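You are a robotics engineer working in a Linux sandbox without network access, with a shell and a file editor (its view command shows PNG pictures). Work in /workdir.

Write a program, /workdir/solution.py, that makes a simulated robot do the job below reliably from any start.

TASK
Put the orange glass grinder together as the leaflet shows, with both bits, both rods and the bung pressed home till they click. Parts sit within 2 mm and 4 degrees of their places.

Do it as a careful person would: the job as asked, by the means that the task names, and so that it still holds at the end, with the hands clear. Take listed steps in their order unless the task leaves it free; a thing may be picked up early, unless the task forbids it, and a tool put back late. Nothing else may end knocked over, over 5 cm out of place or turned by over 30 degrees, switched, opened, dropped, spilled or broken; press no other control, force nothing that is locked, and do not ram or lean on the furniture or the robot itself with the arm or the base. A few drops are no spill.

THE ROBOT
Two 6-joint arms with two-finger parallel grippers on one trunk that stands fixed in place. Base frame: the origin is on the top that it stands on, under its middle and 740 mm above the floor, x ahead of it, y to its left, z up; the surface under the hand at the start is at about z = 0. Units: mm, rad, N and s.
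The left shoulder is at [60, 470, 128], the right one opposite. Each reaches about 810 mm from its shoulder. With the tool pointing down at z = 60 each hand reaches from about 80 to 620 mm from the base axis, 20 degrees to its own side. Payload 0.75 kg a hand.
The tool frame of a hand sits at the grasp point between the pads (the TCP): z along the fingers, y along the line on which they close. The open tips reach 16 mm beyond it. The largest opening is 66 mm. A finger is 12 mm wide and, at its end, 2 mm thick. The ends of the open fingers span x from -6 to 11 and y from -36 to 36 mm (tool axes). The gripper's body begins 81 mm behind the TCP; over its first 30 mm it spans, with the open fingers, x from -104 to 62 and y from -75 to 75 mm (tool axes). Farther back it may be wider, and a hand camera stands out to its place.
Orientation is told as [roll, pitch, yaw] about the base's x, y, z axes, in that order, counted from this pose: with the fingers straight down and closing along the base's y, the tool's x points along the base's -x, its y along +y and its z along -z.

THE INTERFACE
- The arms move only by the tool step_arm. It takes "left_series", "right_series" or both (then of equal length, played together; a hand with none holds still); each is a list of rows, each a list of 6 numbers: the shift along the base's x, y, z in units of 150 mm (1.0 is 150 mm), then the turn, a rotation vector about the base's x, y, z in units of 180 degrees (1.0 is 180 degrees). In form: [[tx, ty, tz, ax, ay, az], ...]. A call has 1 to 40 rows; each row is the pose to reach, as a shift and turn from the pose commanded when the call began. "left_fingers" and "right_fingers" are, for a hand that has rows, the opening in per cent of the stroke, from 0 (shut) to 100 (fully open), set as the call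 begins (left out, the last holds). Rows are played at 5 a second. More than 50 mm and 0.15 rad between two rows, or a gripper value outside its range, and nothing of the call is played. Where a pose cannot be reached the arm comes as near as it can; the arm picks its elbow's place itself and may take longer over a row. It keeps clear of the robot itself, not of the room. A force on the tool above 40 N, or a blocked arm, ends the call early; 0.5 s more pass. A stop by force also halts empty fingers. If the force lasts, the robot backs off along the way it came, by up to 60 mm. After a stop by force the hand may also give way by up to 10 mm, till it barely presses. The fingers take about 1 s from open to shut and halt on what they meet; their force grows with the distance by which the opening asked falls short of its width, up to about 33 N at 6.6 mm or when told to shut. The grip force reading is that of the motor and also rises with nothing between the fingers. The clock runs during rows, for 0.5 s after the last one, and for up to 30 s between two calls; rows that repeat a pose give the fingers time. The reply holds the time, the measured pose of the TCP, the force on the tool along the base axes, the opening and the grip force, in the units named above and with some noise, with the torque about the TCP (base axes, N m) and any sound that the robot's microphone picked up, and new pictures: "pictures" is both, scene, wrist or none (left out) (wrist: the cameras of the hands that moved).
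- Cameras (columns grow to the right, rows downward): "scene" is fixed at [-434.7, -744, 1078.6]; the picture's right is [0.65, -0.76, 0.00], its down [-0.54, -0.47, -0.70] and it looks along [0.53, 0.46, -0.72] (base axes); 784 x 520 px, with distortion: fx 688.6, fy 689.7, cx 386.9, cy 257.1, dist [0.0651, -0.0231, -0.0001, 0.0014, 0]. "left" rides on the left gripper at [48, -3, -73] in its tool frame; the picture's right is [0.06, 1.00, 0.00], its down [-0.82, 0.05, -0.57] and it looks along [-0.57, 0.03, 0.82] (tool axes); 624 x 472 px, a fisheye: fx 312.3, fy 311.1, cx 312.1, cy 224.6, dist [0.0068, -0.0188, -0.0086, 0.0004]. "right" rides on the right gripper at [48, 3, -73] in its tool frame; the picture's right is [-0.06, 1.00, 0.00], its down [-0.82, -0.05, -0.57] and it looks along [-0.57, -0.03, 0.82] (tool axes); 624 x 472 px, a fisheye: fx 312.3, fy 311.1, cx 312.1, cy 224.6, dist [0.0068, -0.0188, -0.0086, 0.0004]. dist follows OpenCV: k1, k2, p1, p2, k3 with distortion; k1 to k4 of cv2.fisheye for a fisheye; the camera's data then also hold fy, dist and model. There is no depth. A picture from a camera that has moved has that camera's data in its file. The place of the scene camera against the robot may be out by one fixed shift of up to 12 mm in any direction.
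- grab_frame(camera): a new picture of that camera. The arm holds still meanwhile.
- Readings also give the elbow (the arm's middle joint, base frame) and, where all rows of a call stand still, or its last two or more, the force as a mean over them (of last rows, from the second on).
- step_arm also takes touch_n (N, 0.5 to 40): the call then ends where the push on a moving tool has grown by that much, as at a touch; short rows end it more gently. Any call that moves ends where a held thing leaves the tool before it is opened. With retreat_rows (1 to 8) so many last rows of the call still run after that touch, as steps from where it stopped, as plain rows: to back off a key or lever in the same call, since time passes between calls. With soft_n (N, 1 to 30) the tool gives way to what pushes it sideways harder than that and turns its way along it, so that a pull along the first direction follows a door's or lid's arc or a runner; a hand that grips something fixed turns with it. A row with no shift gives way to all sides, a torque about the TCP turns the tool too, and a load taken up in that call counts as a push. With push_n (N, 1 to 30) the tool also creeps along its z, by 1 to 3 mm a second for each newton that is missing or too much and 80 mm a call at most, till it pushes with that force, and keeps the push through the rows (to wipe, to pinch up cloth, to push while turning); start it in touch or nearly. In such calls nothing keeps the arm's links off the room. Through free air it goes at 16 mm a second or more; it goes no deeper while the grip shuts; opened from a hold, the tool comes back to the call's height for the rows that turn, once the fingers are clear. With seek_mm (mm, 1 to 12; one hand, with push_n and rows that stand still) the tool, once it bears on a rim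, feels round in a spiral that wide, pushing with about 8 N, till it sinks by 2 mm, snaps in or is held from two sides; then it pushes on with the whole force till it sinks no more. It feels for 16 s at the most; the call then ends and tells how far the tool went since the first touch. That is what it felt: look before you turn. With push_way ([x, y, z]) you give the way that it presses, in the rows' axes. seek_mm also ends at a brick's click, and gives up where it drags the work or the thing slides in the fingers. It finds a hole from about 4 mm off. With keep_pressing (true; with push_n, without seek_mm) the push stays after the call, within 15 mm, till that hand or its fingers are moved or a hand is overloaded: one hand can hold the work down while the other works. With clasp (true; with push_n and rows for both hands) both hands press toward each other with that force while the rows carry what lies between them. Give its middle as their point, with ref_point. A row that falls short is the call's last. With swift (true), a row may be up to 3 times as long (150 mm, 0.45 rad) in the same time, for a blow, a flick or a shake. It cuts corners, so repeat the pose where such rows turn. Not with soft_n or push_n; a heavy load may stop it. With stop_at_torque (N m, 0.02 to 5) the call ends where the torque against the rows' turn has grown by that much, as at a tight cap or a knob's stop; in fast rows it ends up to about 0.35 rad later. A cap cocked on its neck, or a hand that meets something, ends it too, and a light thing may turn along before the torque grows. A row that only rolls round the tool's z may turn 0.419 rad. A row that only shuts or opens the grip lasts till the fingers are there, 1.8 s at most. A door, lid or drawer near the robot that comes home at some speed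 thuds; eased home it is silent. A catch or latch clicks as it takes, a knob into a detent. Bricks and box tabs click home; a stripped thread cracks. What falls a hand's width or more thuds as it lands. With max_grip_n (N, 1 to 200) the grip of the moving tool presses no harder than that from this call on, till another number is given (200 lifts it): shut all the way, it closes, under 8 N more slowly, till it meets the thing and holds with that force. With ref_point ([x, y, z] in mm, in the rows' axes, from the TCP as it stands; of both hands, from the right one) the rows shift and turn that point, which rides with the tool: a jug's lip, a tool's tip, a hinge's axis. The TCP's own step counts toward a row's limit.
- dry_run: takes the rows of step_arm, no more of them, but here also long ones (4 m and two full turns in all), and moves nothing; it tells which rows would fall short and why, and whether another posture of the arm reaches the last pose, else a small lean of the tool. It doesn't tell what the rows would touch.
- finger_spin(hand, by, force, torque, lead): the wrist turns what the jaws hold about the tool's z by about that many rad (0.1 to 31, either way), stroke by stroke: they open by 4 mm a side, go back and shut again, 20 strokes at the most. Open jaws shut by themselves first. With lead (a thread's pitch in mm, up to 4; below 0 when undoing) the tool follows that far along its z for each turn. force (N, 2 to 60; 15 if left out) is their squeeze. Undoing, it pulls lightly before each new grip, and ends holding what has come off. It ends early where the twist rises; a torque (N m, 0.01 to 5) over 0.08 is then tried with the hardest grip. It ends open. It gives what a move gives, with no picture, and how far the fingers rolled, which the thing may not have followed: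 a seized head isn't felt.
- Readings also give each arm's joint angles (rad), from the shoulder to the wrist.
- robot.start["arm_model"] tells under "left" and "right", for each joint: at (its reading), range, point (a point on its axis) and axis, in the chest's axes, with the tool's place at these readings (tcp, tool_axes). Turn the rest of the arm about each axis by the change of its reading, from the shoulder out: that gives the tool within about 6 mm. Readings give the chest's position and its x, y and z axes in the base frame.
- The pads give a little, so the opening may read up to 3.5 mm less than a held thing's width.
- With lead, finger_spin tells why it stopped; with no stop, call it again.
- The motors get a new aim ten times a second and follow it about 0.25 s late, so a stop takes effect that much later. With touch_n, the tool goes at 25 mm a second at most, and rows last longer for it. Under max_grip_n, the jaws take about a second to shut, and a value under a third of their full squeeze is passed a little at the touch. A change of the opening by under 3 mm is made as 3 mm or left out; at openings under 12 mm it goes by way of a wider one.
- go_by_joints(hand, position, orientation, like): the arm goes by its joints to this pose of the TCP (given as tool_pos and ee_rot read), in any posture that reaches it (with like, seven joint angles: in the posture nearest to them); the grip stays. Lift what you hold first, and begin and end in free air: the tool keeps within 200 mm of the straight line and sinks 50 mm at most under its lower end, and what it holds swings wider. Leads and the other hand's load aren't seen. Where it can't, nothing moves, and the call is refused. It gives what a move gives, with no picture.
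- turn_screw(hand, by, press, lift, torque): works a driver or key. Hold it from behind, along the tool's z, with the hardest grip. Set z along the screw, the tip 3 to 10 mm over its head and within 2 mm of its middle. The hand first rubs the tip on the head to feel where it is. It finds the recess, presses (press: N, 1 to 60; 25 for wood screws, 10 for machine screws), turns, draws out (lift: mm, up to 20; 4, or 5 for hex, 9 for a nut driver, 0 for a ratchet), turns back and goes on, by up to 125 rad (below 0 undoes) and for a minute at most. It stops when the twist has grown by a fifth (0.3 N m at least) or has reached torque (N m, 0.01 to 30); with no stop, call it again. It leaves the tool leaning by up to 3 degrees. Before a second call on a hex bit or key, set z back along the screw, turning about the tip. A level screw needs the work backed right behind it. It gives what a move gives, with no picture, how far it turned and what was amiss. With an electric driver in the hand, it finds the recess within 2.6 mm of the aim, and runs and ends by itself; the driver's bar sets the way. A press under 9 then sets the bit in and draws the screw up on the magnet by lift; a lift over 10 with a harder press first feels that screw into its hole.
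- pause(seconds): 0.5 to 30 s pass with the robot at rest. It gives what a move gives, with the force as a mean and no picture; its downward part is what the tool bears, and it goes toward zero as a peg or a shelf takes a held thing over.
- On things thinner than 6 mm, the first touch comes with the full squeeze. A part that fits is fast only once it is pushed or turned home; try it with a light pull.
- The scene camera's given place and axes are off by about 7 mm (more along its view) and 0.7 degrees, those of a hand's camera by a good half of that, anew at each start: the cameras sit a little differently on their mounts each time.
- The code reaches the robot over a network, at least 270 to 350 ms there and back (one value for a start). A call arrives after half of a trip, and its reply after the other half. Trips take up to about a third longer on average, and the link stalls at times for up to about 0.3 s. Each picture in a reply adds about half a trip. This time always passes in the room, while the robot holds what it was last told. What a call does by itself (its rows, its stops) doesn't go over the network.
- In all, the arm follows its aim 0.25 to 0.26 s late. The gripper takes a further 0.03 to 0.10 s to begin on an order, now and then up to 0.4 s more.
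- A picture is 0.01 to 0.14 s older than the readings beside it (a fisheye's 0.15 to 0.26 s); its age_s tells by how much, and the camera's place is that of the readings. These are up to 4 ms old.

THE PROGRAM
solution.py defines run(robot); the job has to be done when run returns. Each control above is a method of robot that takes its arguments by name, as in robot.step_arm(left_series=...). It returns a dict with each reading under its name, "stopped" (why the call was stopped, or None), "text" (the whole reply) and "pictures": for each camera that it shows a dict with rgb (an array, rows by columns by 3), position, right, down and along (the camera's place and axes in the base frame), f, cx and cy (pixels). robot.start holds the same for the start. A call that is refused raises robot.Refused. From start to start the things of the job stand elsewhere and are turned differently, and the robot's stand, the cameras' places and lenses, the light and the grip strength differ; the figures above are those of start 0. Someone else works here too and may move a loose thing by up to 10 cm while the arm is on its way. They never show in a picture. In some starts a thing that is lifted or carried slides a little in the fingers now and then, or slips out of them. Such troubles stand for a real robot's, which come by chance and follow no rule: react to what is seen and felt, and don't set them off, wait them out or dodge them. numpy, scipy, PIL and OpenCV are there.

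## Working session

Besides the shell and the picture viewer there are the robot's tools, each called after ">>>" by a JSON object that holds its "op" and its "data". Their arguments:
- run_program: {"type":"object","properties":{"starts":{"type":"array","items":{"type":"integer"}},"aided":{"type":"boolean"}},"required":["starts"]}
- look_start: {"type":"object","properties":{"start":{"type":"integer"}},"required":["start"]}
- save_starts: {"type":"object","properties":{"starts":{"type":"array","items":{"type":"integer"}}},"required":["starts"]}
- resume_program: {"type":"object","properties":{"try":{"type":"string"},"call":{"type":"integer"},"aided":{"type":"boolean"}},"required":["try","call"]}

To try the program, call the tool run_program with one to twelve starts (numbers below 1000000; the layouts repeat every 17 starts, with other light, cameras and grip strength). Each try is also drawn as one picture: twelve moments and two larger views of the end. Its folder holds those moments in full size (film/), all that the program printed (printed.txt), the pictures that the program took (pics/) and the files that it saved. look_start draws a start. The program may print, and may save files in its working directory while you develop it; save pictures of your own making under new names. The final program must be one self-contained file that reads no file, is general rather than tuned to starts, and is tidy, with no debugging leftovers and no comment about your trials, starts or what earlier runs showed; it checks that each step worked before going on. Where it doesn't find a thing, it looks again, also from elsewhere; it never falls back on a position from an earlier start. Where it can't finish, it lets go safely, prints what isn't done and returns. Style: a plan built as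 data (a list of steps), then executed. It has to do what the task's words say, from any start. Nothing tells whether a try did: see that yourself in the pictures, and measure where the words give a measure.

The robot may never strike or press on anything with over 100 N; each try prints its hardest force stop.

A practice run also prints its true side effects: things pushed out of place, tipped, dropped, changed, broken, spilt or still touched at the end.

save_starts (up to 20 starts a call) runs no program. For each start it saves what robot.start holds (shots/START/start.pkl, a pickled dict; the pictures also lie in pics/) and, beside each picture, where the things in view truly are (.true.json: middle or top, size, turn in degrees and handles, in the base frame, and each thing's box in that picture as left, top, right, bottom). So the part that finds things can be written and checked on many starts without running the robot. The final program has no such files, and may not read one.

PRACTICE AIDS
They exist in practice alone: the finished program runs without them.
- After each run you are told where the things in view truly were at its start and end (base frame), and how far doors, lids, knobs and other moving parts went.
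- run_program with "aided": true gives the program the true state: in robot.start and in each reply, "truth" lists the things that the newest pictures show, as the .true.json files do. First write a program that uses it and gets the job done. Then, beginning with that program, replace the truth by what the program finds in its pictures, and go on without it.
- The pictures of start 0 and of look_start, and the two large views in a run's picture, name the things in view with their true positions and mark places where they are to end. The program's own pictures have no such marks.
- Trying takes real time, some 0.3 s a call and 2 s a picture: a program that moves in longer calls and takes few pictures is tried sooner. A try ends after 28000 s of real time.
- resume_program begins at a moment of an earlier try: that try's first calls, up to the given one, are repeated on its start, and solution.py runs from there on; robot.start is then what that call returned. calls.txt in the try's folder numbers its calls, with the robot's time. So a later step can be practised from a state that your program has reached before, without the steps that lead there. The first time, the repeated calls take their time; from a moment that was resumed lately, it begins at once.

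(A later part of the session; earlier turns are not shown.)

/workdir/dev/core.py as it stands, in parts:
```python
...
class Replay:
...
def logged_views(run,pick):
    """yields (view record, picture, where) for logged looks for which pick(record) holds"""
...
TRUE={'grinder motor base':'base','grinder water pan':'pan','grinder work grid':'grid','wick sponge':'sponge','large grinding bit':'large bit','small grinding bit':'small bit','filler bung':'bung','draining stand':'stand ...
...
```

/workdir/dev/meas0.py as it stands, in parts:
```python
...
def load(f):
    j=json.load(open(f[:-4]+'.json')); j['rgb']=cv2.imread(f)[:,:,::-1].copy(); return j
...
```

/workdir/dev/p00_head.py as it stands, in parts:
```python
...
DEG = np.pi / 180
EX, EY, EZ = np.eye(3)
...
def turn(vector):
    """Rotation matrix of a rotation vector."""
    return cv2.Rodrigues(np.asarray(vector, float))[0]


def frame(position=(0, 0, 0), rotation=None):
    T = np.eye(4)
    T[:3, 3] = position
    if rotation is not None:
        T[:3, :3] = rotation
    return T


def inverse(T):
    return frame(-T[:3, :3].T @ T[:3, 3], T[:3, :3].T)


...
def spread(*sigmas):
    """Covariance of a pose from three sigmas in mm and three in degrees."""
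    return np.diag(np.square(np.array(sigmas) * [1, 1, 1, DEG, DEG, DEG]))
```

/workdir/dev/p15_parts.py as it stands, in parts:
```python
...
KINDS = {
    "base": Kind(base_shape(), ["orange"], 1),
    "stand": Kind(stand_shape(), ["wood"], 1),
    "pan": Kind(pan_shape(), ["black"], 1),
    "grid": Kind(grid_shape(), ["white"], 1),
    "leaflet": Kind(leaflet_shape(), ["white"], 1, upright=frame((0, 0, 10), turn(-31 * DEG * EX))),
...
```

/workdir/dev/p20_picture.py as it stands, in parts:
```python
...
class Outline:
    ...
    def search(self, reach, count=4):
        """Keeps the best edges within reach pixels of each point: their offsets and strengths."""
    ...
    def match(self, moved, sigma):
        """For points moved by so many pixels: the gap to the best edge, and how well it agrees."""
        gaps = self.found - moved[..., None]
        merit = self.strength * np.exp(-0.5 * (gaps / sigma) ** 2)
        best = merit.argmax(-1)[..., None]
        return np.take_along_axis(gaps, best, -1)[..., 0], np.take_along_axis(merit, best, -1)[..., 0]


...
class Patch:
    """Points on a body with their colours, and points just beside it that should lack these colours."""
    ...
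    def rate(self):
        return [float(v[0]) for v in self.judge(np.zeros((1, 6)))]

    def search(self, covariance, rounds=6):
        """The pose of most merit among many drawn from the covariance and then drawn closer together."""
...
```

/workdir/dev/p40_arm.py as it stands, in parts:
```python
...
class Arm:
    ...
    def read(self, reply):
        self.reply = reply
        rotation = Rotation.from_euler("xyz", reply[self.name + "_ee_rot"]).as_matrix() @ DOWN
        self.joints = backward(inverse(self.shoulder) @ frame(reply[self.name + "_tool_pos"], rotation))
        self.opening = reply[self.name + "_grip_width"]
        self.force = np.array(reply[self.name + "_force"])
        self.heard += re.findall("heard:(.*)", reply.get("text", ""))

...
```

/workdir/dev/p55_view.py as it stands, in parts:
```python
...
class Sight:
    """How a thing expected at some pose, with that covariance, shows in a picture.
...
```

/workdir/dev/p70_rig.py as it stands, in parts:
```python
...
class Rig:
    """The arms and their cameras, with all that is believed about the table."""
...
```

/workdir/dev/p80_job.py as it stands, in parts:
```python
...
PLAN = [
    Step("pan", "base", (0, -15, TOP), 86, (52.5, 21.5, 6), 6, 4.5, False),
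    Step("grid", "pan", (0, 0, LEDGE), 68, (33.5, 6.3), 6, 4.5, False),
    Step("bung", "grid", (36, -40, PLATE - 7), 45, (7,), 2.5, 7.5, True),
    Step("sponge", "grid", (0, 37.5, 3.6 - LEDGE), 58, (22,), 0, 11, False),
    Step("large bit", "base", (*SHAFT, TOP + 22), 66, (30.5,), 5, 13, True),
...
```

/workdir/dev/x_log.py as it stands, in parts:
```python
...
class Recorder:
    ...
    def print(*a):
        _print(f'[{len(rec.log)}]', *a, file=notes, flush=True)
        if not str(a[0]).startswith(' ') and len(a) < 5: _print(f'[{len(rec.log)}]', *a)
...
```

View /workdir/tmp/a.png

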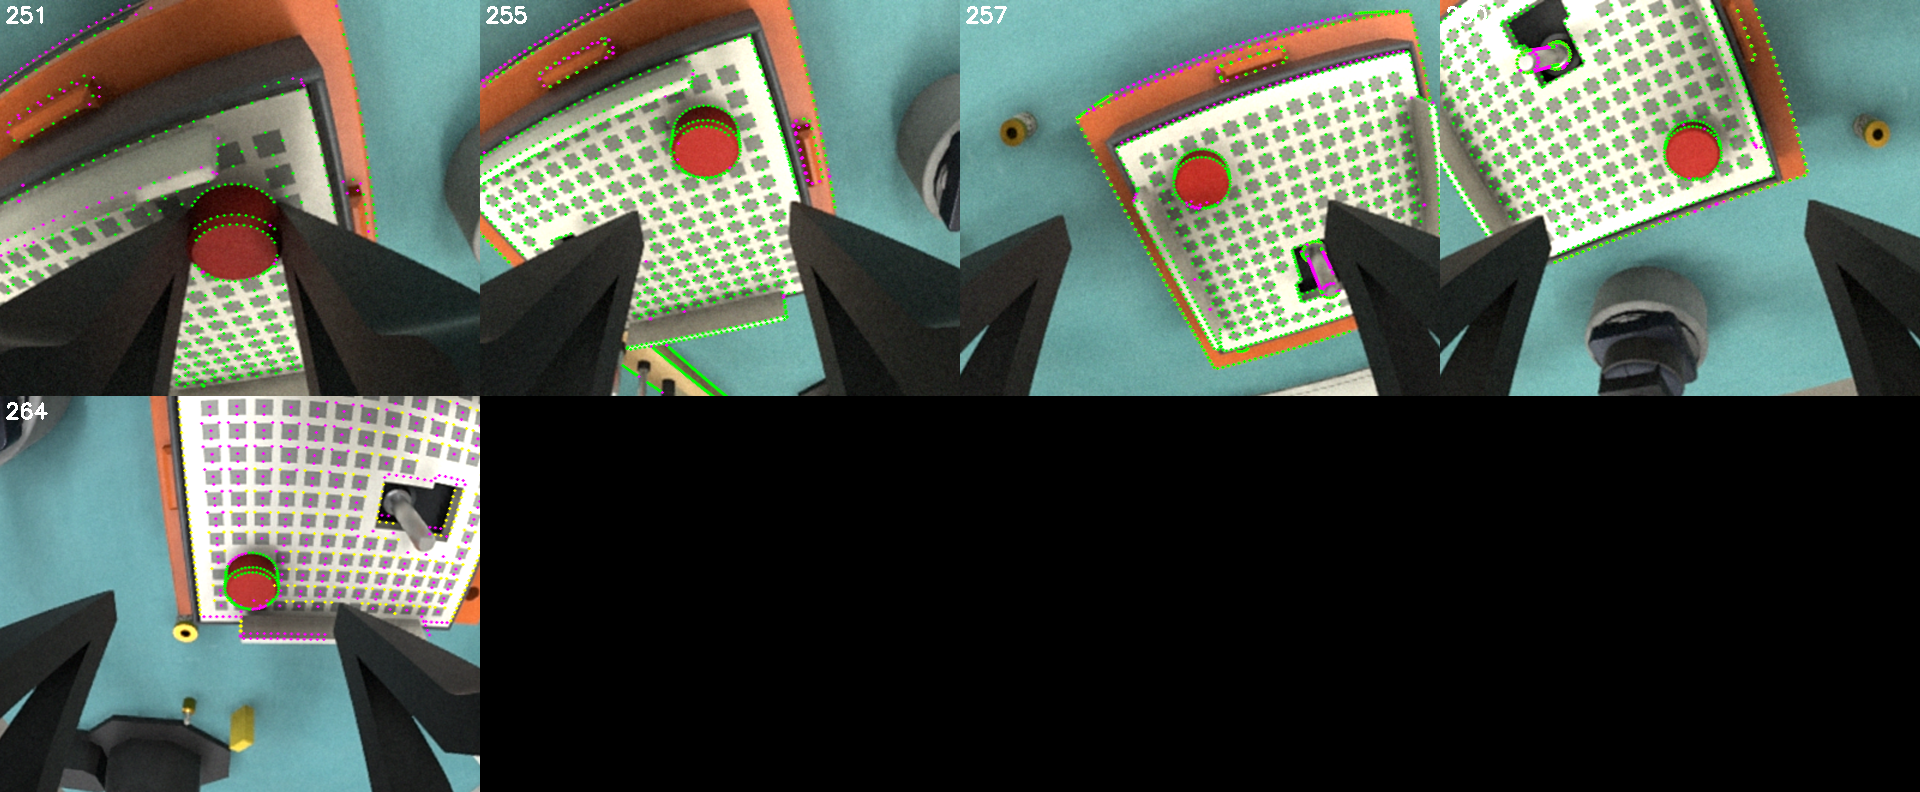

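View /workdir/start0/pics/000_scene.png

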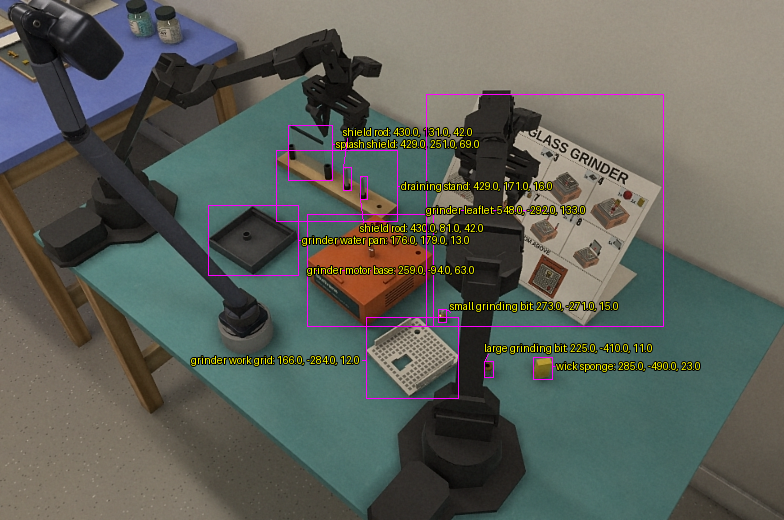

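```bash
cd /workdir/dev; export OMP_NUM_THREADS=1; cat > an_xy.py <<'E'
"""an_xy.py RUNPREFIX... : true end offsets from the nominal places on the base"""
from core import *
import glob,sys
NOM={'pan':(0,-15),'grid':(0,-15),'bung':(36,-55),'sponge':(0,22.5),'large bit':(0,5),'small bit':(0,5),'shield':(0,78)}
for d in sorted(sum((glob.glob(f'/workdir/runs/{p}*') for p in sys.argv[1:]),[])):
    L=pickle.load(open(d+'/log.pkl','rb'))
    end=[r['truth'] for n,k,r in L['log'] if r.get('truth')][-1]; tr={TRUE.get(t['name'],t['name']):t for t in end}
    if 'base' not in tr: continue
    base=tr['base']; out=[]
    for n,p in NOM.items():
        if n in tr:
            c=turn(-EZ*base['yaw']*DEG)@(np.array(tr[n]['centre'])-base['centre'])
            out.append(f"{n[:5]} {c[0]-p[0]:4.1f},{c[1]-p[1]:4.1f}"+(f"/{(tr[n]['yaw']-base['yaw']+90)%180-90:.0f}" if n in('pan','grid','sponge') else ''))
    print(d[14:],' '.join(out))
E
python an_xy.py 020 021 024 028; ls /workdir/start0/pics /workdir/shots | head -20
```

```text
020_start0 pan -0.4,-0.1/0 grid -1.3,-1.2/0 bung -1.0,-0.6 spong -1.2,-1.5/0 large -0.5,-0.0 small -0.5,-0.0
020_start1 pan -0.1, 0.7/0 grid  0.4, 1.6/0 bung -0.5, 0.9 spong  0.2, 1.7/0 large -0.1,-0.5 small  0.3, 0.4
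020_start3 pan -1.1,-0.3/-1 grid -1.3, 0.7/-1 bung -2.1, 0.7 spong -1.8, 0.5/-1 large -0.6,-0.0 small -0.6,-0.0
020_start4 pan  1.0, 1.0/0 grid  2.0, 1.0/0 bung  2.0, 1.0 spong  1.0, 0.5/1 large  0.0, 0.0 small  1.0, 0.0
020_start5 pan  0.1,-0.3/0 grid  1.1,-0.5/0 bung -0.0,-0.9 spong  1.1,-1.3/0 large -0.0, 0.1 small  0.2, 1.1
020_start7 pan -0.9,-0.1/-1 grid -0.9,-1.1/-2 bung -2.0,-1.8 spong -0.5,-1.5/-1 large -0.3,-0.0 small -0.3,-0.0
020_start8 pan -0.1,-0.1/-1 grid -1.0, 1.0/-1 bung -1.2, 0.6 spong -0.8, 0.8/-1 large  0.7,-0.0 small  0.6,-1.0
021_start10 pan -0.8,-0.2/2 grid  0.4,-0.8/2 bung  1.9, 0.7 spong -1.5,-0.7/2 large -0.8, 0.0 small -0.8, 0.0
021_start11 pan  0.1, 0.7/0 grid -0.4, 1.6/0 bung -0.3, 2.1 spong -1.1, 1.2/0 large -0.3, 0.4 small -0.3, 0.4
021_start12 pan  0.3,-1.0/0 grid  0.3,-2.0/0 bung -0.0,-1.4 spong -0.4,-1.5/1 large -0.1,-0.0 small -0.1,-0.0
021_start13 pan -0.4,-1.0/0 grid -1.4,-0.9/0 bung -1.8,-1.2 spong -2.2,-1.2/0 large -0.6, 0.1 small 290.8,-215.1
021_start14 pan -1.5, 0.5/0 grid -1.5, 0.5/0 bung -1.0, 0.3 spong -1.9,-0.5/0 large -0.9,-0.1 small -0.1, 1.1
021_start16 pan -1.0, 1.0/0 grid -2.0, 1.1/0 bung -1.7, 1.5 spong -2.3, 1.7/0 large -0.6, 0.1 small 275.5,-122.5
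021_start9 pan  0.2,-0.1/1 grid  0.0,-1.1/1 bung  0.5,-0.9 spong -0.4,-1.3/1 large  0.6,-0.0 small  1.6,-0.2
024_start10 pan  0.6,-1.5/0 grid  0.3,-0.5/0 spong  0.3,-1.6/0 large -0.1,-0.9 small -0.4, 0.1
024_start13 pan  0.8, 0.9/1 grid  0.7,-0.1/1 bung  0.4, 0.6 spong -0.1,-0.4/1 large  0.4,-0.0 small  0.5, 1.0
024_start14 pan -0.5, 0.7/1 grid -0.5, 0.7/1 bung -348.6,128.8 spong 320.7,174.2/-76 large 201.2,-213.2 small 391.4,118.9
024_start16 pan -1.0, 1.0/0 grid -1.0, 1.0/0 bung -1.7, 1.5 spong -1.3, 1.7/0 large -0.6, 0.1 small -0.6, 1.1
024_start4 pan -0.0, 0.0/1 grid -0.0, 0.0/1 bung  1.0, 0.0 spong -1.0,-0.5/1 large  0.0, 0.0 small  0.0, 1.0
024_start9 pan  0.2,-0.1/1 grid  0.3, 0.9/1 bung  1.8, 2.0 spong -1.2, 0.8/1 large -0.4, 0.1 small -0.4, 0.1
028_start10 pan -0.5,-1.1/0 grid -1.8,-0.5/0 bung -1.9,-0.7 spong -1.5,-0.7/0 large -0.4,-0.9 small -0.4,-0.9
028_start14 pan  0.5, 0.9/1 grid  0.5, 0.9/1 bung  0.8, 1.6 spong -0.2, 1.8/1 large  0.1, 0.1 small -0.1, 1.1
028_start16 pan  0.9,-0.1/0 grid  0.9,-1.1/0 bung  1.2,-0.7 spong  1.5,-0.6/0 large -0.6, 0.1 small -0.6, 0.1
028_start9 pan -0.8,-0.0/0 grid -1.7, 1.1/0 bung -1.3, 1.4 spong -1.2, 0.8/0 large  0.6,-0.0 small  0.6,-0.0
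/workdir/shots:
0
1
10
11
12
13
14
15
16
2
3
4
5
6
7
8
9

/workdir/start0/pics:
```

```bash
cd /workdir/dev; export OMP_NUM_THREADS=1; grep -n "TRUE" core.py | head; python - <<'E'
from core import *
import glob
for d in sorted(sum((glob.glob(f'/workdir/runs/{p}*') for p in ('020','021','024','028')),[])):
    L=pickle.load(open(d+'/log.pkl','rb'))
    end=[r['truth'] for n,k,r in L['log'] if r.get('truth')][-1]
    base=[t for t in end if 'base' in t['name']][0]; out=[]
    for t in end:
        if 'shield' in t['name']:
            c=turn(-EZ*base['yaw']*DEG)@(np.array(t['centre'])-base['centre'])
            out.append(f"{t['name'][-3:]} {c[0]:5.1f},{c[1]-78:4.1f},{t['centre'][2]:.0f}/{t['tilt']}")
    print(d[14:],*out)
E
for r in ../runs/028*; do tail -9 $r/notes.txt | cut -c1-90; done
```

```text
80:TRUE={'grinder motor base':'base','grinder water pan':'pan','grinder work grid':'grid','wick sponge':'sponge','large grinding bit':'large bit','small grinding bit':'small bit','filler bung':'bung','draining stand':'stand','grinder leaflet':'leaflet'}
86:        if m[1] in TRUE: out[-1][TRUE[m[1]]]=(eval(m[2]),float(m[4]),float(m[5]))
020_start0 eld  -1.2, 0.3,133/0 rod -60.4,-0.9,96/0 rod  59.2,-0.4,96/0
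020_start1 eld   0.6,-1.0,133/0 rod -59.4, 0.5,96/0 rod  60.5,-0.3,96/0
020_start3 eld  -0.5,-0.5,133/0 rod -60.0, 0.3,96/0 rod  60.1,-1.1,96/0
020_start4 eld   0.0, 0.0,133/0 rod -60.0, 0.0,96/0 rod  60.0, 0.0,96/0
020_start5 eld  -0.0, 0.4,133/0 rod -60.0, 0.9,96/0 rod  60.0,-0.0,96/0
020_start7 eld  -0.5, 0.2,133/0 rod -59.6, 0.0,96/0 rod  59.7,-0.6,96/0
020_start8 eld   0.8,-0.4,133/0 rod -59.9,-0.9,96/0 rod  59.5, 0.5,96/0
021_start10 eld  -0.5,-0.5,133/0 rod -59.4, 0.4,96/0 rod  60.2,-0.7,96/0
021_start11 eld   0.8, 0.7,133/0 rod -59.6, 0.1,96/0 rod  59.4, 0.5,96/0
021_start12 eld  -0.4, 0.0,133/0 rod -60.4,-0.0,96/0 rod  59.7,-0.9,96/0
021_start13 eld -394.0,64.9,69/0 rod -274.0,60.4,42/0 rod -223.9,59.0,42/0
021_start14 eld  -1.6,-0.1,133/0 rod -60.4,-0.3,96/0 rod  59.3, 0.5,96/0
021_start16 eld -376.0,49.5,69/0 rod -256.2,57.2,42/0 rod -205.9,59.7,42/0
021_start9 eld   0.6, 0.5,133/0 rod -60.0,-0.1,96/0 rod  60.9,-0.8,96/0
024_start10 eld  25.3,330.8,69/0 rod -110.6,97.3,38/0 rod  60.0,-0.5,96/0
024_start13 eld   0.8, 0.2,133/0 rod -60.4, 0.6,96/0 rod  60.0, 0.1,96/0
024_start14 eld -378.3,-74.6,69/0 rod -259.5,-57.7,42/0 rod -209.9,-51.0,42/0
024_start16 eld  -0.5, 0.2,133/0 rod -60.7, 0.4,96/0 rod  59.6, 0.0,96/0
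024_start4 eld   0.0, 0.0,133/0 rod -60.0, 0.0,96/0 rod  60.0, 0.0,96/0
024_start9 eld  -0.5,-0.4,133/0 rod -60.0,-0.1,96/0 rod  60.0, 0.3,96/0
028_start10 eld   0.7,-1.1,133/0 rod -59.4, 0.4,96/0 rod  60.2,-0.7,96/0
028_start14 eld  -0.7, 1.1,133/0 rod -60.4,-0.3,96/0 rod  59.3, 0.5,96/0
028_start16 eld  -0.5, 0.2,133/0 rod -59.7, 0.4,96/0 rod  59.6, 0.0,96/0
028_start9 eld   0.5,-0.5,133/0 rod -60.0,-0.1,96/0 rod  60.9,-0.8,96/0
[814]    close left [32.26  2.03  0.43  0.5 ]
[822]    grasp [0.28 0.45 0.6 ]
[832]    close shield [13.26  1.45 -0.12  0.14]
[843]    rim 51 [0.31 1.85 0.48]
[857]    felt [2.2 0.4 1.7] [ 2.6 -9.6  9.2]
[859]    seen [1.6 0.5 1.4] 
[862]    after True [1.64 2.01 1.34]
[864]    after True [0.21 0.04 0.45]
[865] the grinder is put together
[1055]    close shield [16.29  0.38  1.29  0.37]
[1060]       only ['grid', 'shield']
[1063]    rim 51 [0.31 2.87 0.69]
[1066]       only ['grid', 'shield']
[1078]    felt [1.  0.3 1.9] [ 10.5 -10.5   8.3]
[1080]    seen [1.  0.2 1.9] 
[1083]    after True [1.39 1.15 3.07]
[1085]    after True [0.61 0.65 0.87]
[1086] the grinder is put together
[631]    grasp [0.4  0.35 0.38]
[641]    close shield [12.68  1.14  1.25  0.43]
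[654]    rim 51 [ 1.67 -0.67  0.15]
[669]    felt [1.1 1.2 1.2] [  8.1 -14.8   7.2]
[671]    seen [0.2 1.1 1.2] 
[674]    after True [0.37 3.14 0.75]
[676]    after True [2.26 2.75 4.06]
[678]    after True [0.62 0.32 0.47]
[679] the grinder is put together
[585]    close shield [17.31  0.61  1.72  0.37]
[599]    rim 51 [0.37 2.99 0.87]
[613]    felt [2.4 5.8 2. ] [  6.  -10.6   5.5]
[615]    seen [1.  5.5 2.2] 
[615]    draw
[620]    after True [0.37 3.21 1.46]
[622]    after True [2.57 2.61 3.92]
[624]    after True [0.33 0.54 0.9 ]
[625] the grinder is put together
```

```bash
cd /workdir/dev; export OMP_NUM_THREADS=1; cat > an_press.py <<'E'
"""an_press.py RUNPREFIX... : height / tilt @ force during each press"""
import glob,sys,re
for d in sorted(sum((glob.glob(f'/workdir/runs/{p}*') for p in sys.argv[1:]),[])):
    part=None; seq=[]
    for l in open(d+'/notes.txt').read().split('\n')+['']:
        m=re.search(r'circle 1\.3 \S+ \[(.*?)\] \[(.*?)\] ?(CLICK)? ?(stop)?',l)
        if m:
            a=[float(x) for x in m[1].split()]; f=[float(x) for x in m[2].split()]
            seq.append(f"{a[1]:.1f}/{a[2]:.0f}@{f[2]:.0f}{'*' if m[3] else ''}{'STOP' if m[4] else ''}")
        elif 'only' not in l and 'upright' not in l and seq: print(d[18:],part,*seq); seq=[]
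        m=re.match(r'\[\d+\] (\w+(?: bit| rod)?) (left|right) ',l)
        if m: part=m[1]+' '+m[2][0]
E
python an_press.py 028 | sort -k2,3 -s
```

```text
start14 bung l 3.4/1@5 3.3/1@9 3.3/1@14 -0.2/1@16* -0.5/1@23* -0.6/1@26* -0.8/1@30*
start16 bung l -0.2/0@8* -0.4/1@16* -0.2/1@14* -0.2/0@25* -0.2/0@20* -0.0/1@1*STOP
start9 bung l 4.1/0@9 3.7/0@11 3.4/0@13 -0.4/1@10* -0.8/0@25* -0.5/2@22* -0.6/2@28*
start10 bung r 3.9/1@5 3.9/1@8 3.9/1@15 3.5/1@14 0.1/0@16* -0.4/0@27* -0.4/0@28*
start16 bung r 5.8/0@3 5.4/0@10 4.6/0@9 0.6/1@10* -0.3/1@22* -0.3/1@23* -0.2/1@33*
start10 first rod l 2.4/0@9 2.4/0@4 2.3/0@11 1.3/0@19* 1.0/0@19* 0.1/0@24* 0.4/0@34*
start14 first rod l 2.1/1@10 2.2/1@11 2.3/1@12 1.3/1@13* 0.6/1@23* 1.1/1@28* 1.0/1@29*
start16 first rod l 1.9/1@5 1.8/1@10 1.7/1@16 0.5/0@18* 0.3/0@17* 0.8/0@27* 0.6/0@31*
start9 first rod l 1.6/1@8 1.6/1@10 0.7/0@15* 0.7/0@19* 0.6/0@23* 0.5/0@28* 0.3/0@28*
start10 large bit r 6.3/1@1 6.3/1@10 6.0/1@10 1.9/1@13 0.4/1@20 0.3/1@24 0.4/0@25
start14 large bit l 6.0/0@2 5.9/0@8 5.8/0@11 4.3/0@18 4.0/1@17 4.0/1@27 3.9/1@28
start14 large bit l 8.0/0@8 7.1/1@4 6.8/1@13 6.0/1@13 4.2/1@19 3.8/1@21 3.6/2@31
start14 large bit r 8.7/2@-2 8.7/2@9 7.1/2@15 5.9/2@15 0.6/1@16* 0.6/2@32* 0.6/2@31*
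start16 large bit r 5.8/0@3 5.9/1@4 5.9/1@12 5.7/1@17 0.3/0@14* 0.3/0@25* 0.2/0@23*
start9 large bit r 6.7/0@7 6.5/0@10 6.4/0@14 1.9/0@11 0.3/0@23* 0.2/0@25* -0.2/1@27*
start10 second rod l 0.3/2@6 0.4/2@7 0.4/0@11 -0.7/0@15* -1.2/2@20* -1.2/3@23* -1.3/3@21*
start14 second rod l 2.0/0@7 1.8/0@12 1.7/1@14 0.7/1@17* 0.6/1@19* -0.1/1@26* 0.1/1@30*
start16 second rod l 2.2/1@8 2.1/1@7 1.9/1@10 1.1/0@17* 0.2/0@22* 0.4/0@26* 0.6/0@28*
start9 second rod l 2.6/1@5 2.5/1@8 2.4/1@13 1.3/1@12* 0.7/1@22* 0.6/1@31* 0.7/1@34*
start10 small bit r 6.1/3@5 5.5/1@8 3.7/0@10 0.1/6@17* 0.0/8@23* -0.1/8@28* -0.1/8@27*
start10 small bit l 1.4/7@10* 1.3/7@13* 1.2/7@18* 1.0/7@21* 0.9/7@28* 1.1/7@36* 2.7/1@36*
start14 small bit r 8.2/2@5 7.3/2@4 5.4/3@8 1.4/3@18* 1.2/3@20* 1.1/3@30* 1.0/3@29*
start14 small bit r 1.1/4@0* 1.1/4@1* 1.2/4@15* 1.2/4@17* 1.1/4@12* 0.4/4@22* 0.3/3@21*
start16 small bit r 6.4/0@4 6.4/0@9 6.3/1@13 5.9/1@16 1.9/1@16* -0.1/1@18* 1.7/1@31*
start9 small bit r 6.1/5@7 6.1/5@8 5.6/5@12 1.7/5@15* 1.0/1@18* -0.5/1@26* -0.3/1@31*
```

```bash
cd /workdir/dev; export OMP_NUM_THREADS=1; python - <<'E'
from core import *
import glob
for d in sorted(sum((glob.glob(f'/workdir/runs/{p}*') for p in ('020','021','028')),[])):
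    L=pickle.load(open(d+'/log.pkl','rb')); out=[]; last=-100
    for v in L['views']:
        if v['held']=='large bit' and v['notes']:
            W=v['notes'][-1]['where']
            if 'grid' not in W: continue
            p=(inverse(W['grid'])@W['large bit'])[:3,3]-(0,20,0); s=(inverse(W['grid'])@W['base']@frame((0,5,90)))[:2,3]-(0,20)
            if p[2]<14 and abs(p[0])<5 and (v['call']-last>7 or not d.count('028')):
                last=v['call']; out.append(f"[{last}] bit {p[0]:.1f},{p[1]:.1f},{p[2]-6.6:.1f} shaft {s[0]:.1f},{s[1]:.1f}")
    print(d[14:],*(out if '028_start14' in d else out[:1]+out[-1:]))
E
```

```text
020_start0 [288] bit 0.8,0.3,2.8 shaft 0.6,0.3 [288] bit 0.8,0.3,2.8 shaft 0.6,0.3
020_start1 [300] bit 0.1,-1.2,4.0 shaft -0.1,-1.4 [300] bit 0.1,-1.2,4.0 shaft -0.1,-1.4
020_start3 [295] bit 1.2,-1.2,4.2 shaft 1.0,-1.1 [295] bit 1.2,-1.2,4.2 shaft 1.0,-1.1
020_start4 [313] bit -1.1,-0.8,3.8 shaft -0.8,-0.6 [316] bit -1.4,-0.2,-2.5 shaft -0.8,-0.6
020_start5 [331] bit -0.9,1.3,2.2 shaft -0.9,1.1 [334] bit -1.2,1.5,1.8 shaft -0.9,1.1
020_start7 [361] bit -4.4,185.8,-32.3 shaft 0.0,-0.0 [418] bit 0.1,0.3,2.7 shaft 0.1,0.4
020_start8
021_start10 [344] bit -1.3,1.2,4.3 shaft -1.2,1.2 [344] bit -1.3,1.2,4.3 shaft -1.2,1.2
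021_start11 [316] bit 0.4,-1.1,5.0 shaft 0.4,-1.5 [319] bit 0.4,-1.5,1.8 shaft 0.4,-1.5
021_start12 [300] bit 0.0,1.1,2.3 shaft 0.1,1.1 [300] bit 0.0,1.1,2.3 shaft 0.1,1.1
021_start13
021_start14 [510] bit 1.5,-0.5,2.3 shaft 1.3,-0.5 [513] bit 1.6,-0.3,-0.5 shaft 1.3,-0.5
021_start16 [422] bit 1.4,-1.6,1.9 shaft 1.4,-1.4 [422] bit 1.4,-1.6,1.9 shaft 1.4,-1.4
021_start9 [301] bit 0.3,0.5,4.3 shaft 0.3,1.0 [301] bit 0.3,0.5,4.3 shaft 0.3,1.0
028_start10 [410] bit -1.2,1.3,2.1 shaft -1.1,1.4 [418] bit -1.2,1.1,-2.4 shaft -1.1,1.5
028_start14 [329] bit 0.5,-1.6,1.9 shaft 0.5,-1.4 [337] bit 0.4,-1.6,0.2 shaft 0.5,-1.4 [373] bit 0.5,-1.4,3.6 shaft 0.3,-1.0 [381] bit 0.5,-1.2,1.6 shaft 0.3,-1.1 [462] bit 0.2,-1.3,4.5 shaft 0.3,-0.8 [470] bit 0.2,-1.3,1.5 shaft 0.3,-0.8
028_start16 [394] bit 1.2,0.8,1.6 shaft 1.2,0.6 [402] bit 1.1,0.7,1.5 shaft 1.2,0.6
028_start9 [346] bit 1.5,-1.5,2.5 shaft 1.3,-1.1 [354] bit 1.4,-1.4,-2.2 shaft 1.3,-1.1
```

```bash
cd /workdir/dev; export OMP_NUM_THREADS=1; cat t_hand.py | head -50; cat rp.py | head -40
```

```text
"""t_hand.py : does follow() recover a turn of the held thing in the fingers?"""
from core import *
import sys,time,collections
def setup(run_,v,p,W,angle,slide=0):
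    rig=RIGS[run_]; h=v['hand']; b=Belief(rig.arms.values()); name=v['held']
    b.P*=1e-4
    b.place(h+' camera',inverse(W[h])@W[h+' camera'],h,spread(*[.03]*6))
    A=b.where(h)@inverse(W[h])
    for n in KINDS:
        if n in W and n!=name: b.place(n,A@W[n],None,spread(*[.1]*6))
    H=inverse(W[h])@W[name]
    b.place(name,PAD@frame((0,0,slide),turn(EY*angle*DEG))@inverse(PAD)@H,h,spread(.1,.1,.1,.3,.3,.3))
    view=View(b,h,p); view.up=W[h+' camera'][2,:3]
    return b,view,H
RIGS={}
res=collections.defaultdict(list); t0=time.time()
for run_ in sys.argv[1:]:
    RIGS[run_]=Rig(Replay(run_)); done={}
    def pick(v):
        if v['held'] in ('first rod','second rod','bung','small bit','large bit'):
            done.setdefault(v['held'],[]); done[v['held']]+=[v['call']]*(v['call'] not in done[v['held']])
            return done[v['held']].index(v['call'])==5
    for v,p,W in logged_views(run_,pick):
        name=v['held']
        for angle in (0,-5,5,-9,9,-14,14):
            b,view,H=setup(run_,v,p,W,0)
            view.follow(name,0.01); scores=dict(getattr(b,'scores',{})); H=b.where(name,v['hand'])
            b,view,_=setup(run_,v,p,W,angle); b.scores=scores
            ok=view.follow(name,0.01)
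            res[name.split()[-1] if 'rod' in name else name,abs(angle)].append(round(angle_between(b.where(name,v['hand'])[:3,2],H[:3,2])/DEG) if ok else -1)
for k in sorted(res): print(k,res[k])
print(time.time()-t0)
"""rp.py RUN : replays the present code on a log till it diverges"""
from core import *
import sys,time
R=Replay(sys.argv[1]); t=time.time()
try: run(R)
except Done: pass
print('replayed',len(R.log),'of',len(R.L['log']),'%.0fs'%(time.time()-t))
```

```bash
cd /workdir/dev; export OMP_NUM_THREADS=1; cat > t_seat.py <<'E'
"""t_seat.py : scores of parts fitted at their seats, when they are there and when not yet"""
from core import *
import sys,collections
res=collections.defaultdict(list)
for run_ in sys.argv[1:]:
    rig=Rig(Replay(run_)); L=pickle.load(open(f'/workdir/runs/{run_}/log.pkl','rb'))
    for v,p,W in logged_views(run_,lambda v:v['held'] is None and v['call']>150 and v['notes']):
        h=v['hand']; C=inverse(W[h+' camera'])
        if 'base' not in W or not any(n['ok'] and n['name'] in('grid','base') for n in v['notes']): continue
        for st in PLAN[2:]:
            if st.part not in W: continue
            seat=W[st.onto]@frame(st.seat); T=C@seat; there=np.linalg.norm((seat-W[st.part])[:3,3])
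            if np.linalg.norm(T[:3,3])>230 or 3<there<50: continue
            others=[(KINDS[n].shape,C@W[n]) for n in KINDS if n in W and n!=st.part]
            if Patch(p,KINDS[st.part].shape,T,others).rate()[2]<0.5: continue
            view=type('V',(),dict(picture=p,up=W[h+' camera'][2,:3]))
            s=Sight(view,KINDS[st.part].shape,T,spread(1.2,1.2,1.2,1.5,1.5,1.5),others,st.onto)
            res[st.part.replace('first ','').replace('second ',''),there<3].append(s.score)
for k in sorted(res): print(k,len(res[k]),np.percentile(res[k],[0,5,25,50,75,95,100]).round(2))
E
time python t_seat.py 028_start10 028_start14 028_start16 028_start9 020_start1 020_start3 021_start11 2>&1 | tail -20
```

```text
('bung', np.False_) 5 [0.05 0.05 0.08 0.08 0.14 0.17 0.18]
('bung', np.True_) 41 [0.57 0.67 0.7  0.77 0.84 0.89 0.89]
('large bit', np.False_) 23 [0.2  0.2  0.24 0.3  0.37 0.41 0.41]
('large bit', np.True_) 42 [0.4  0.44 0.51 0.55 0.59 0.61 0.65]
('rod', np.False_) 22 [0.09 0.09 0.11 0.14 0.18 0.27 0.27]
('rod', np.True_) 9 [0.56 0.56 0.59 0.64 0.66 0.66 0.66]
('shield', np.False_) 25 [0.08 0.09 0.11 0.13 0.16 0.18 0.21]
('shield', np.True_) 4 [0.64 0.65 0.72 0.74 0.75 0.76 0.76]
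('small bit', np.False_) 29 [0.13 0.16 0.2  0.22 0.26 0.33 0.37]
('small bit', np.True_) 58 [0.31 0.37 0.48 0.54 0.57 0.63 0.72]
('sponge', np.False_) 10 [0.18 0.2  0.24 0.26 0.27 0.31 0.32]
('sponge', np.True_) 35 [0.54 0.6  0.67 0.71 0.76 0.8  0.81]
real	0m41.583s
user	0m40.093s
sys	0m1.325s
```

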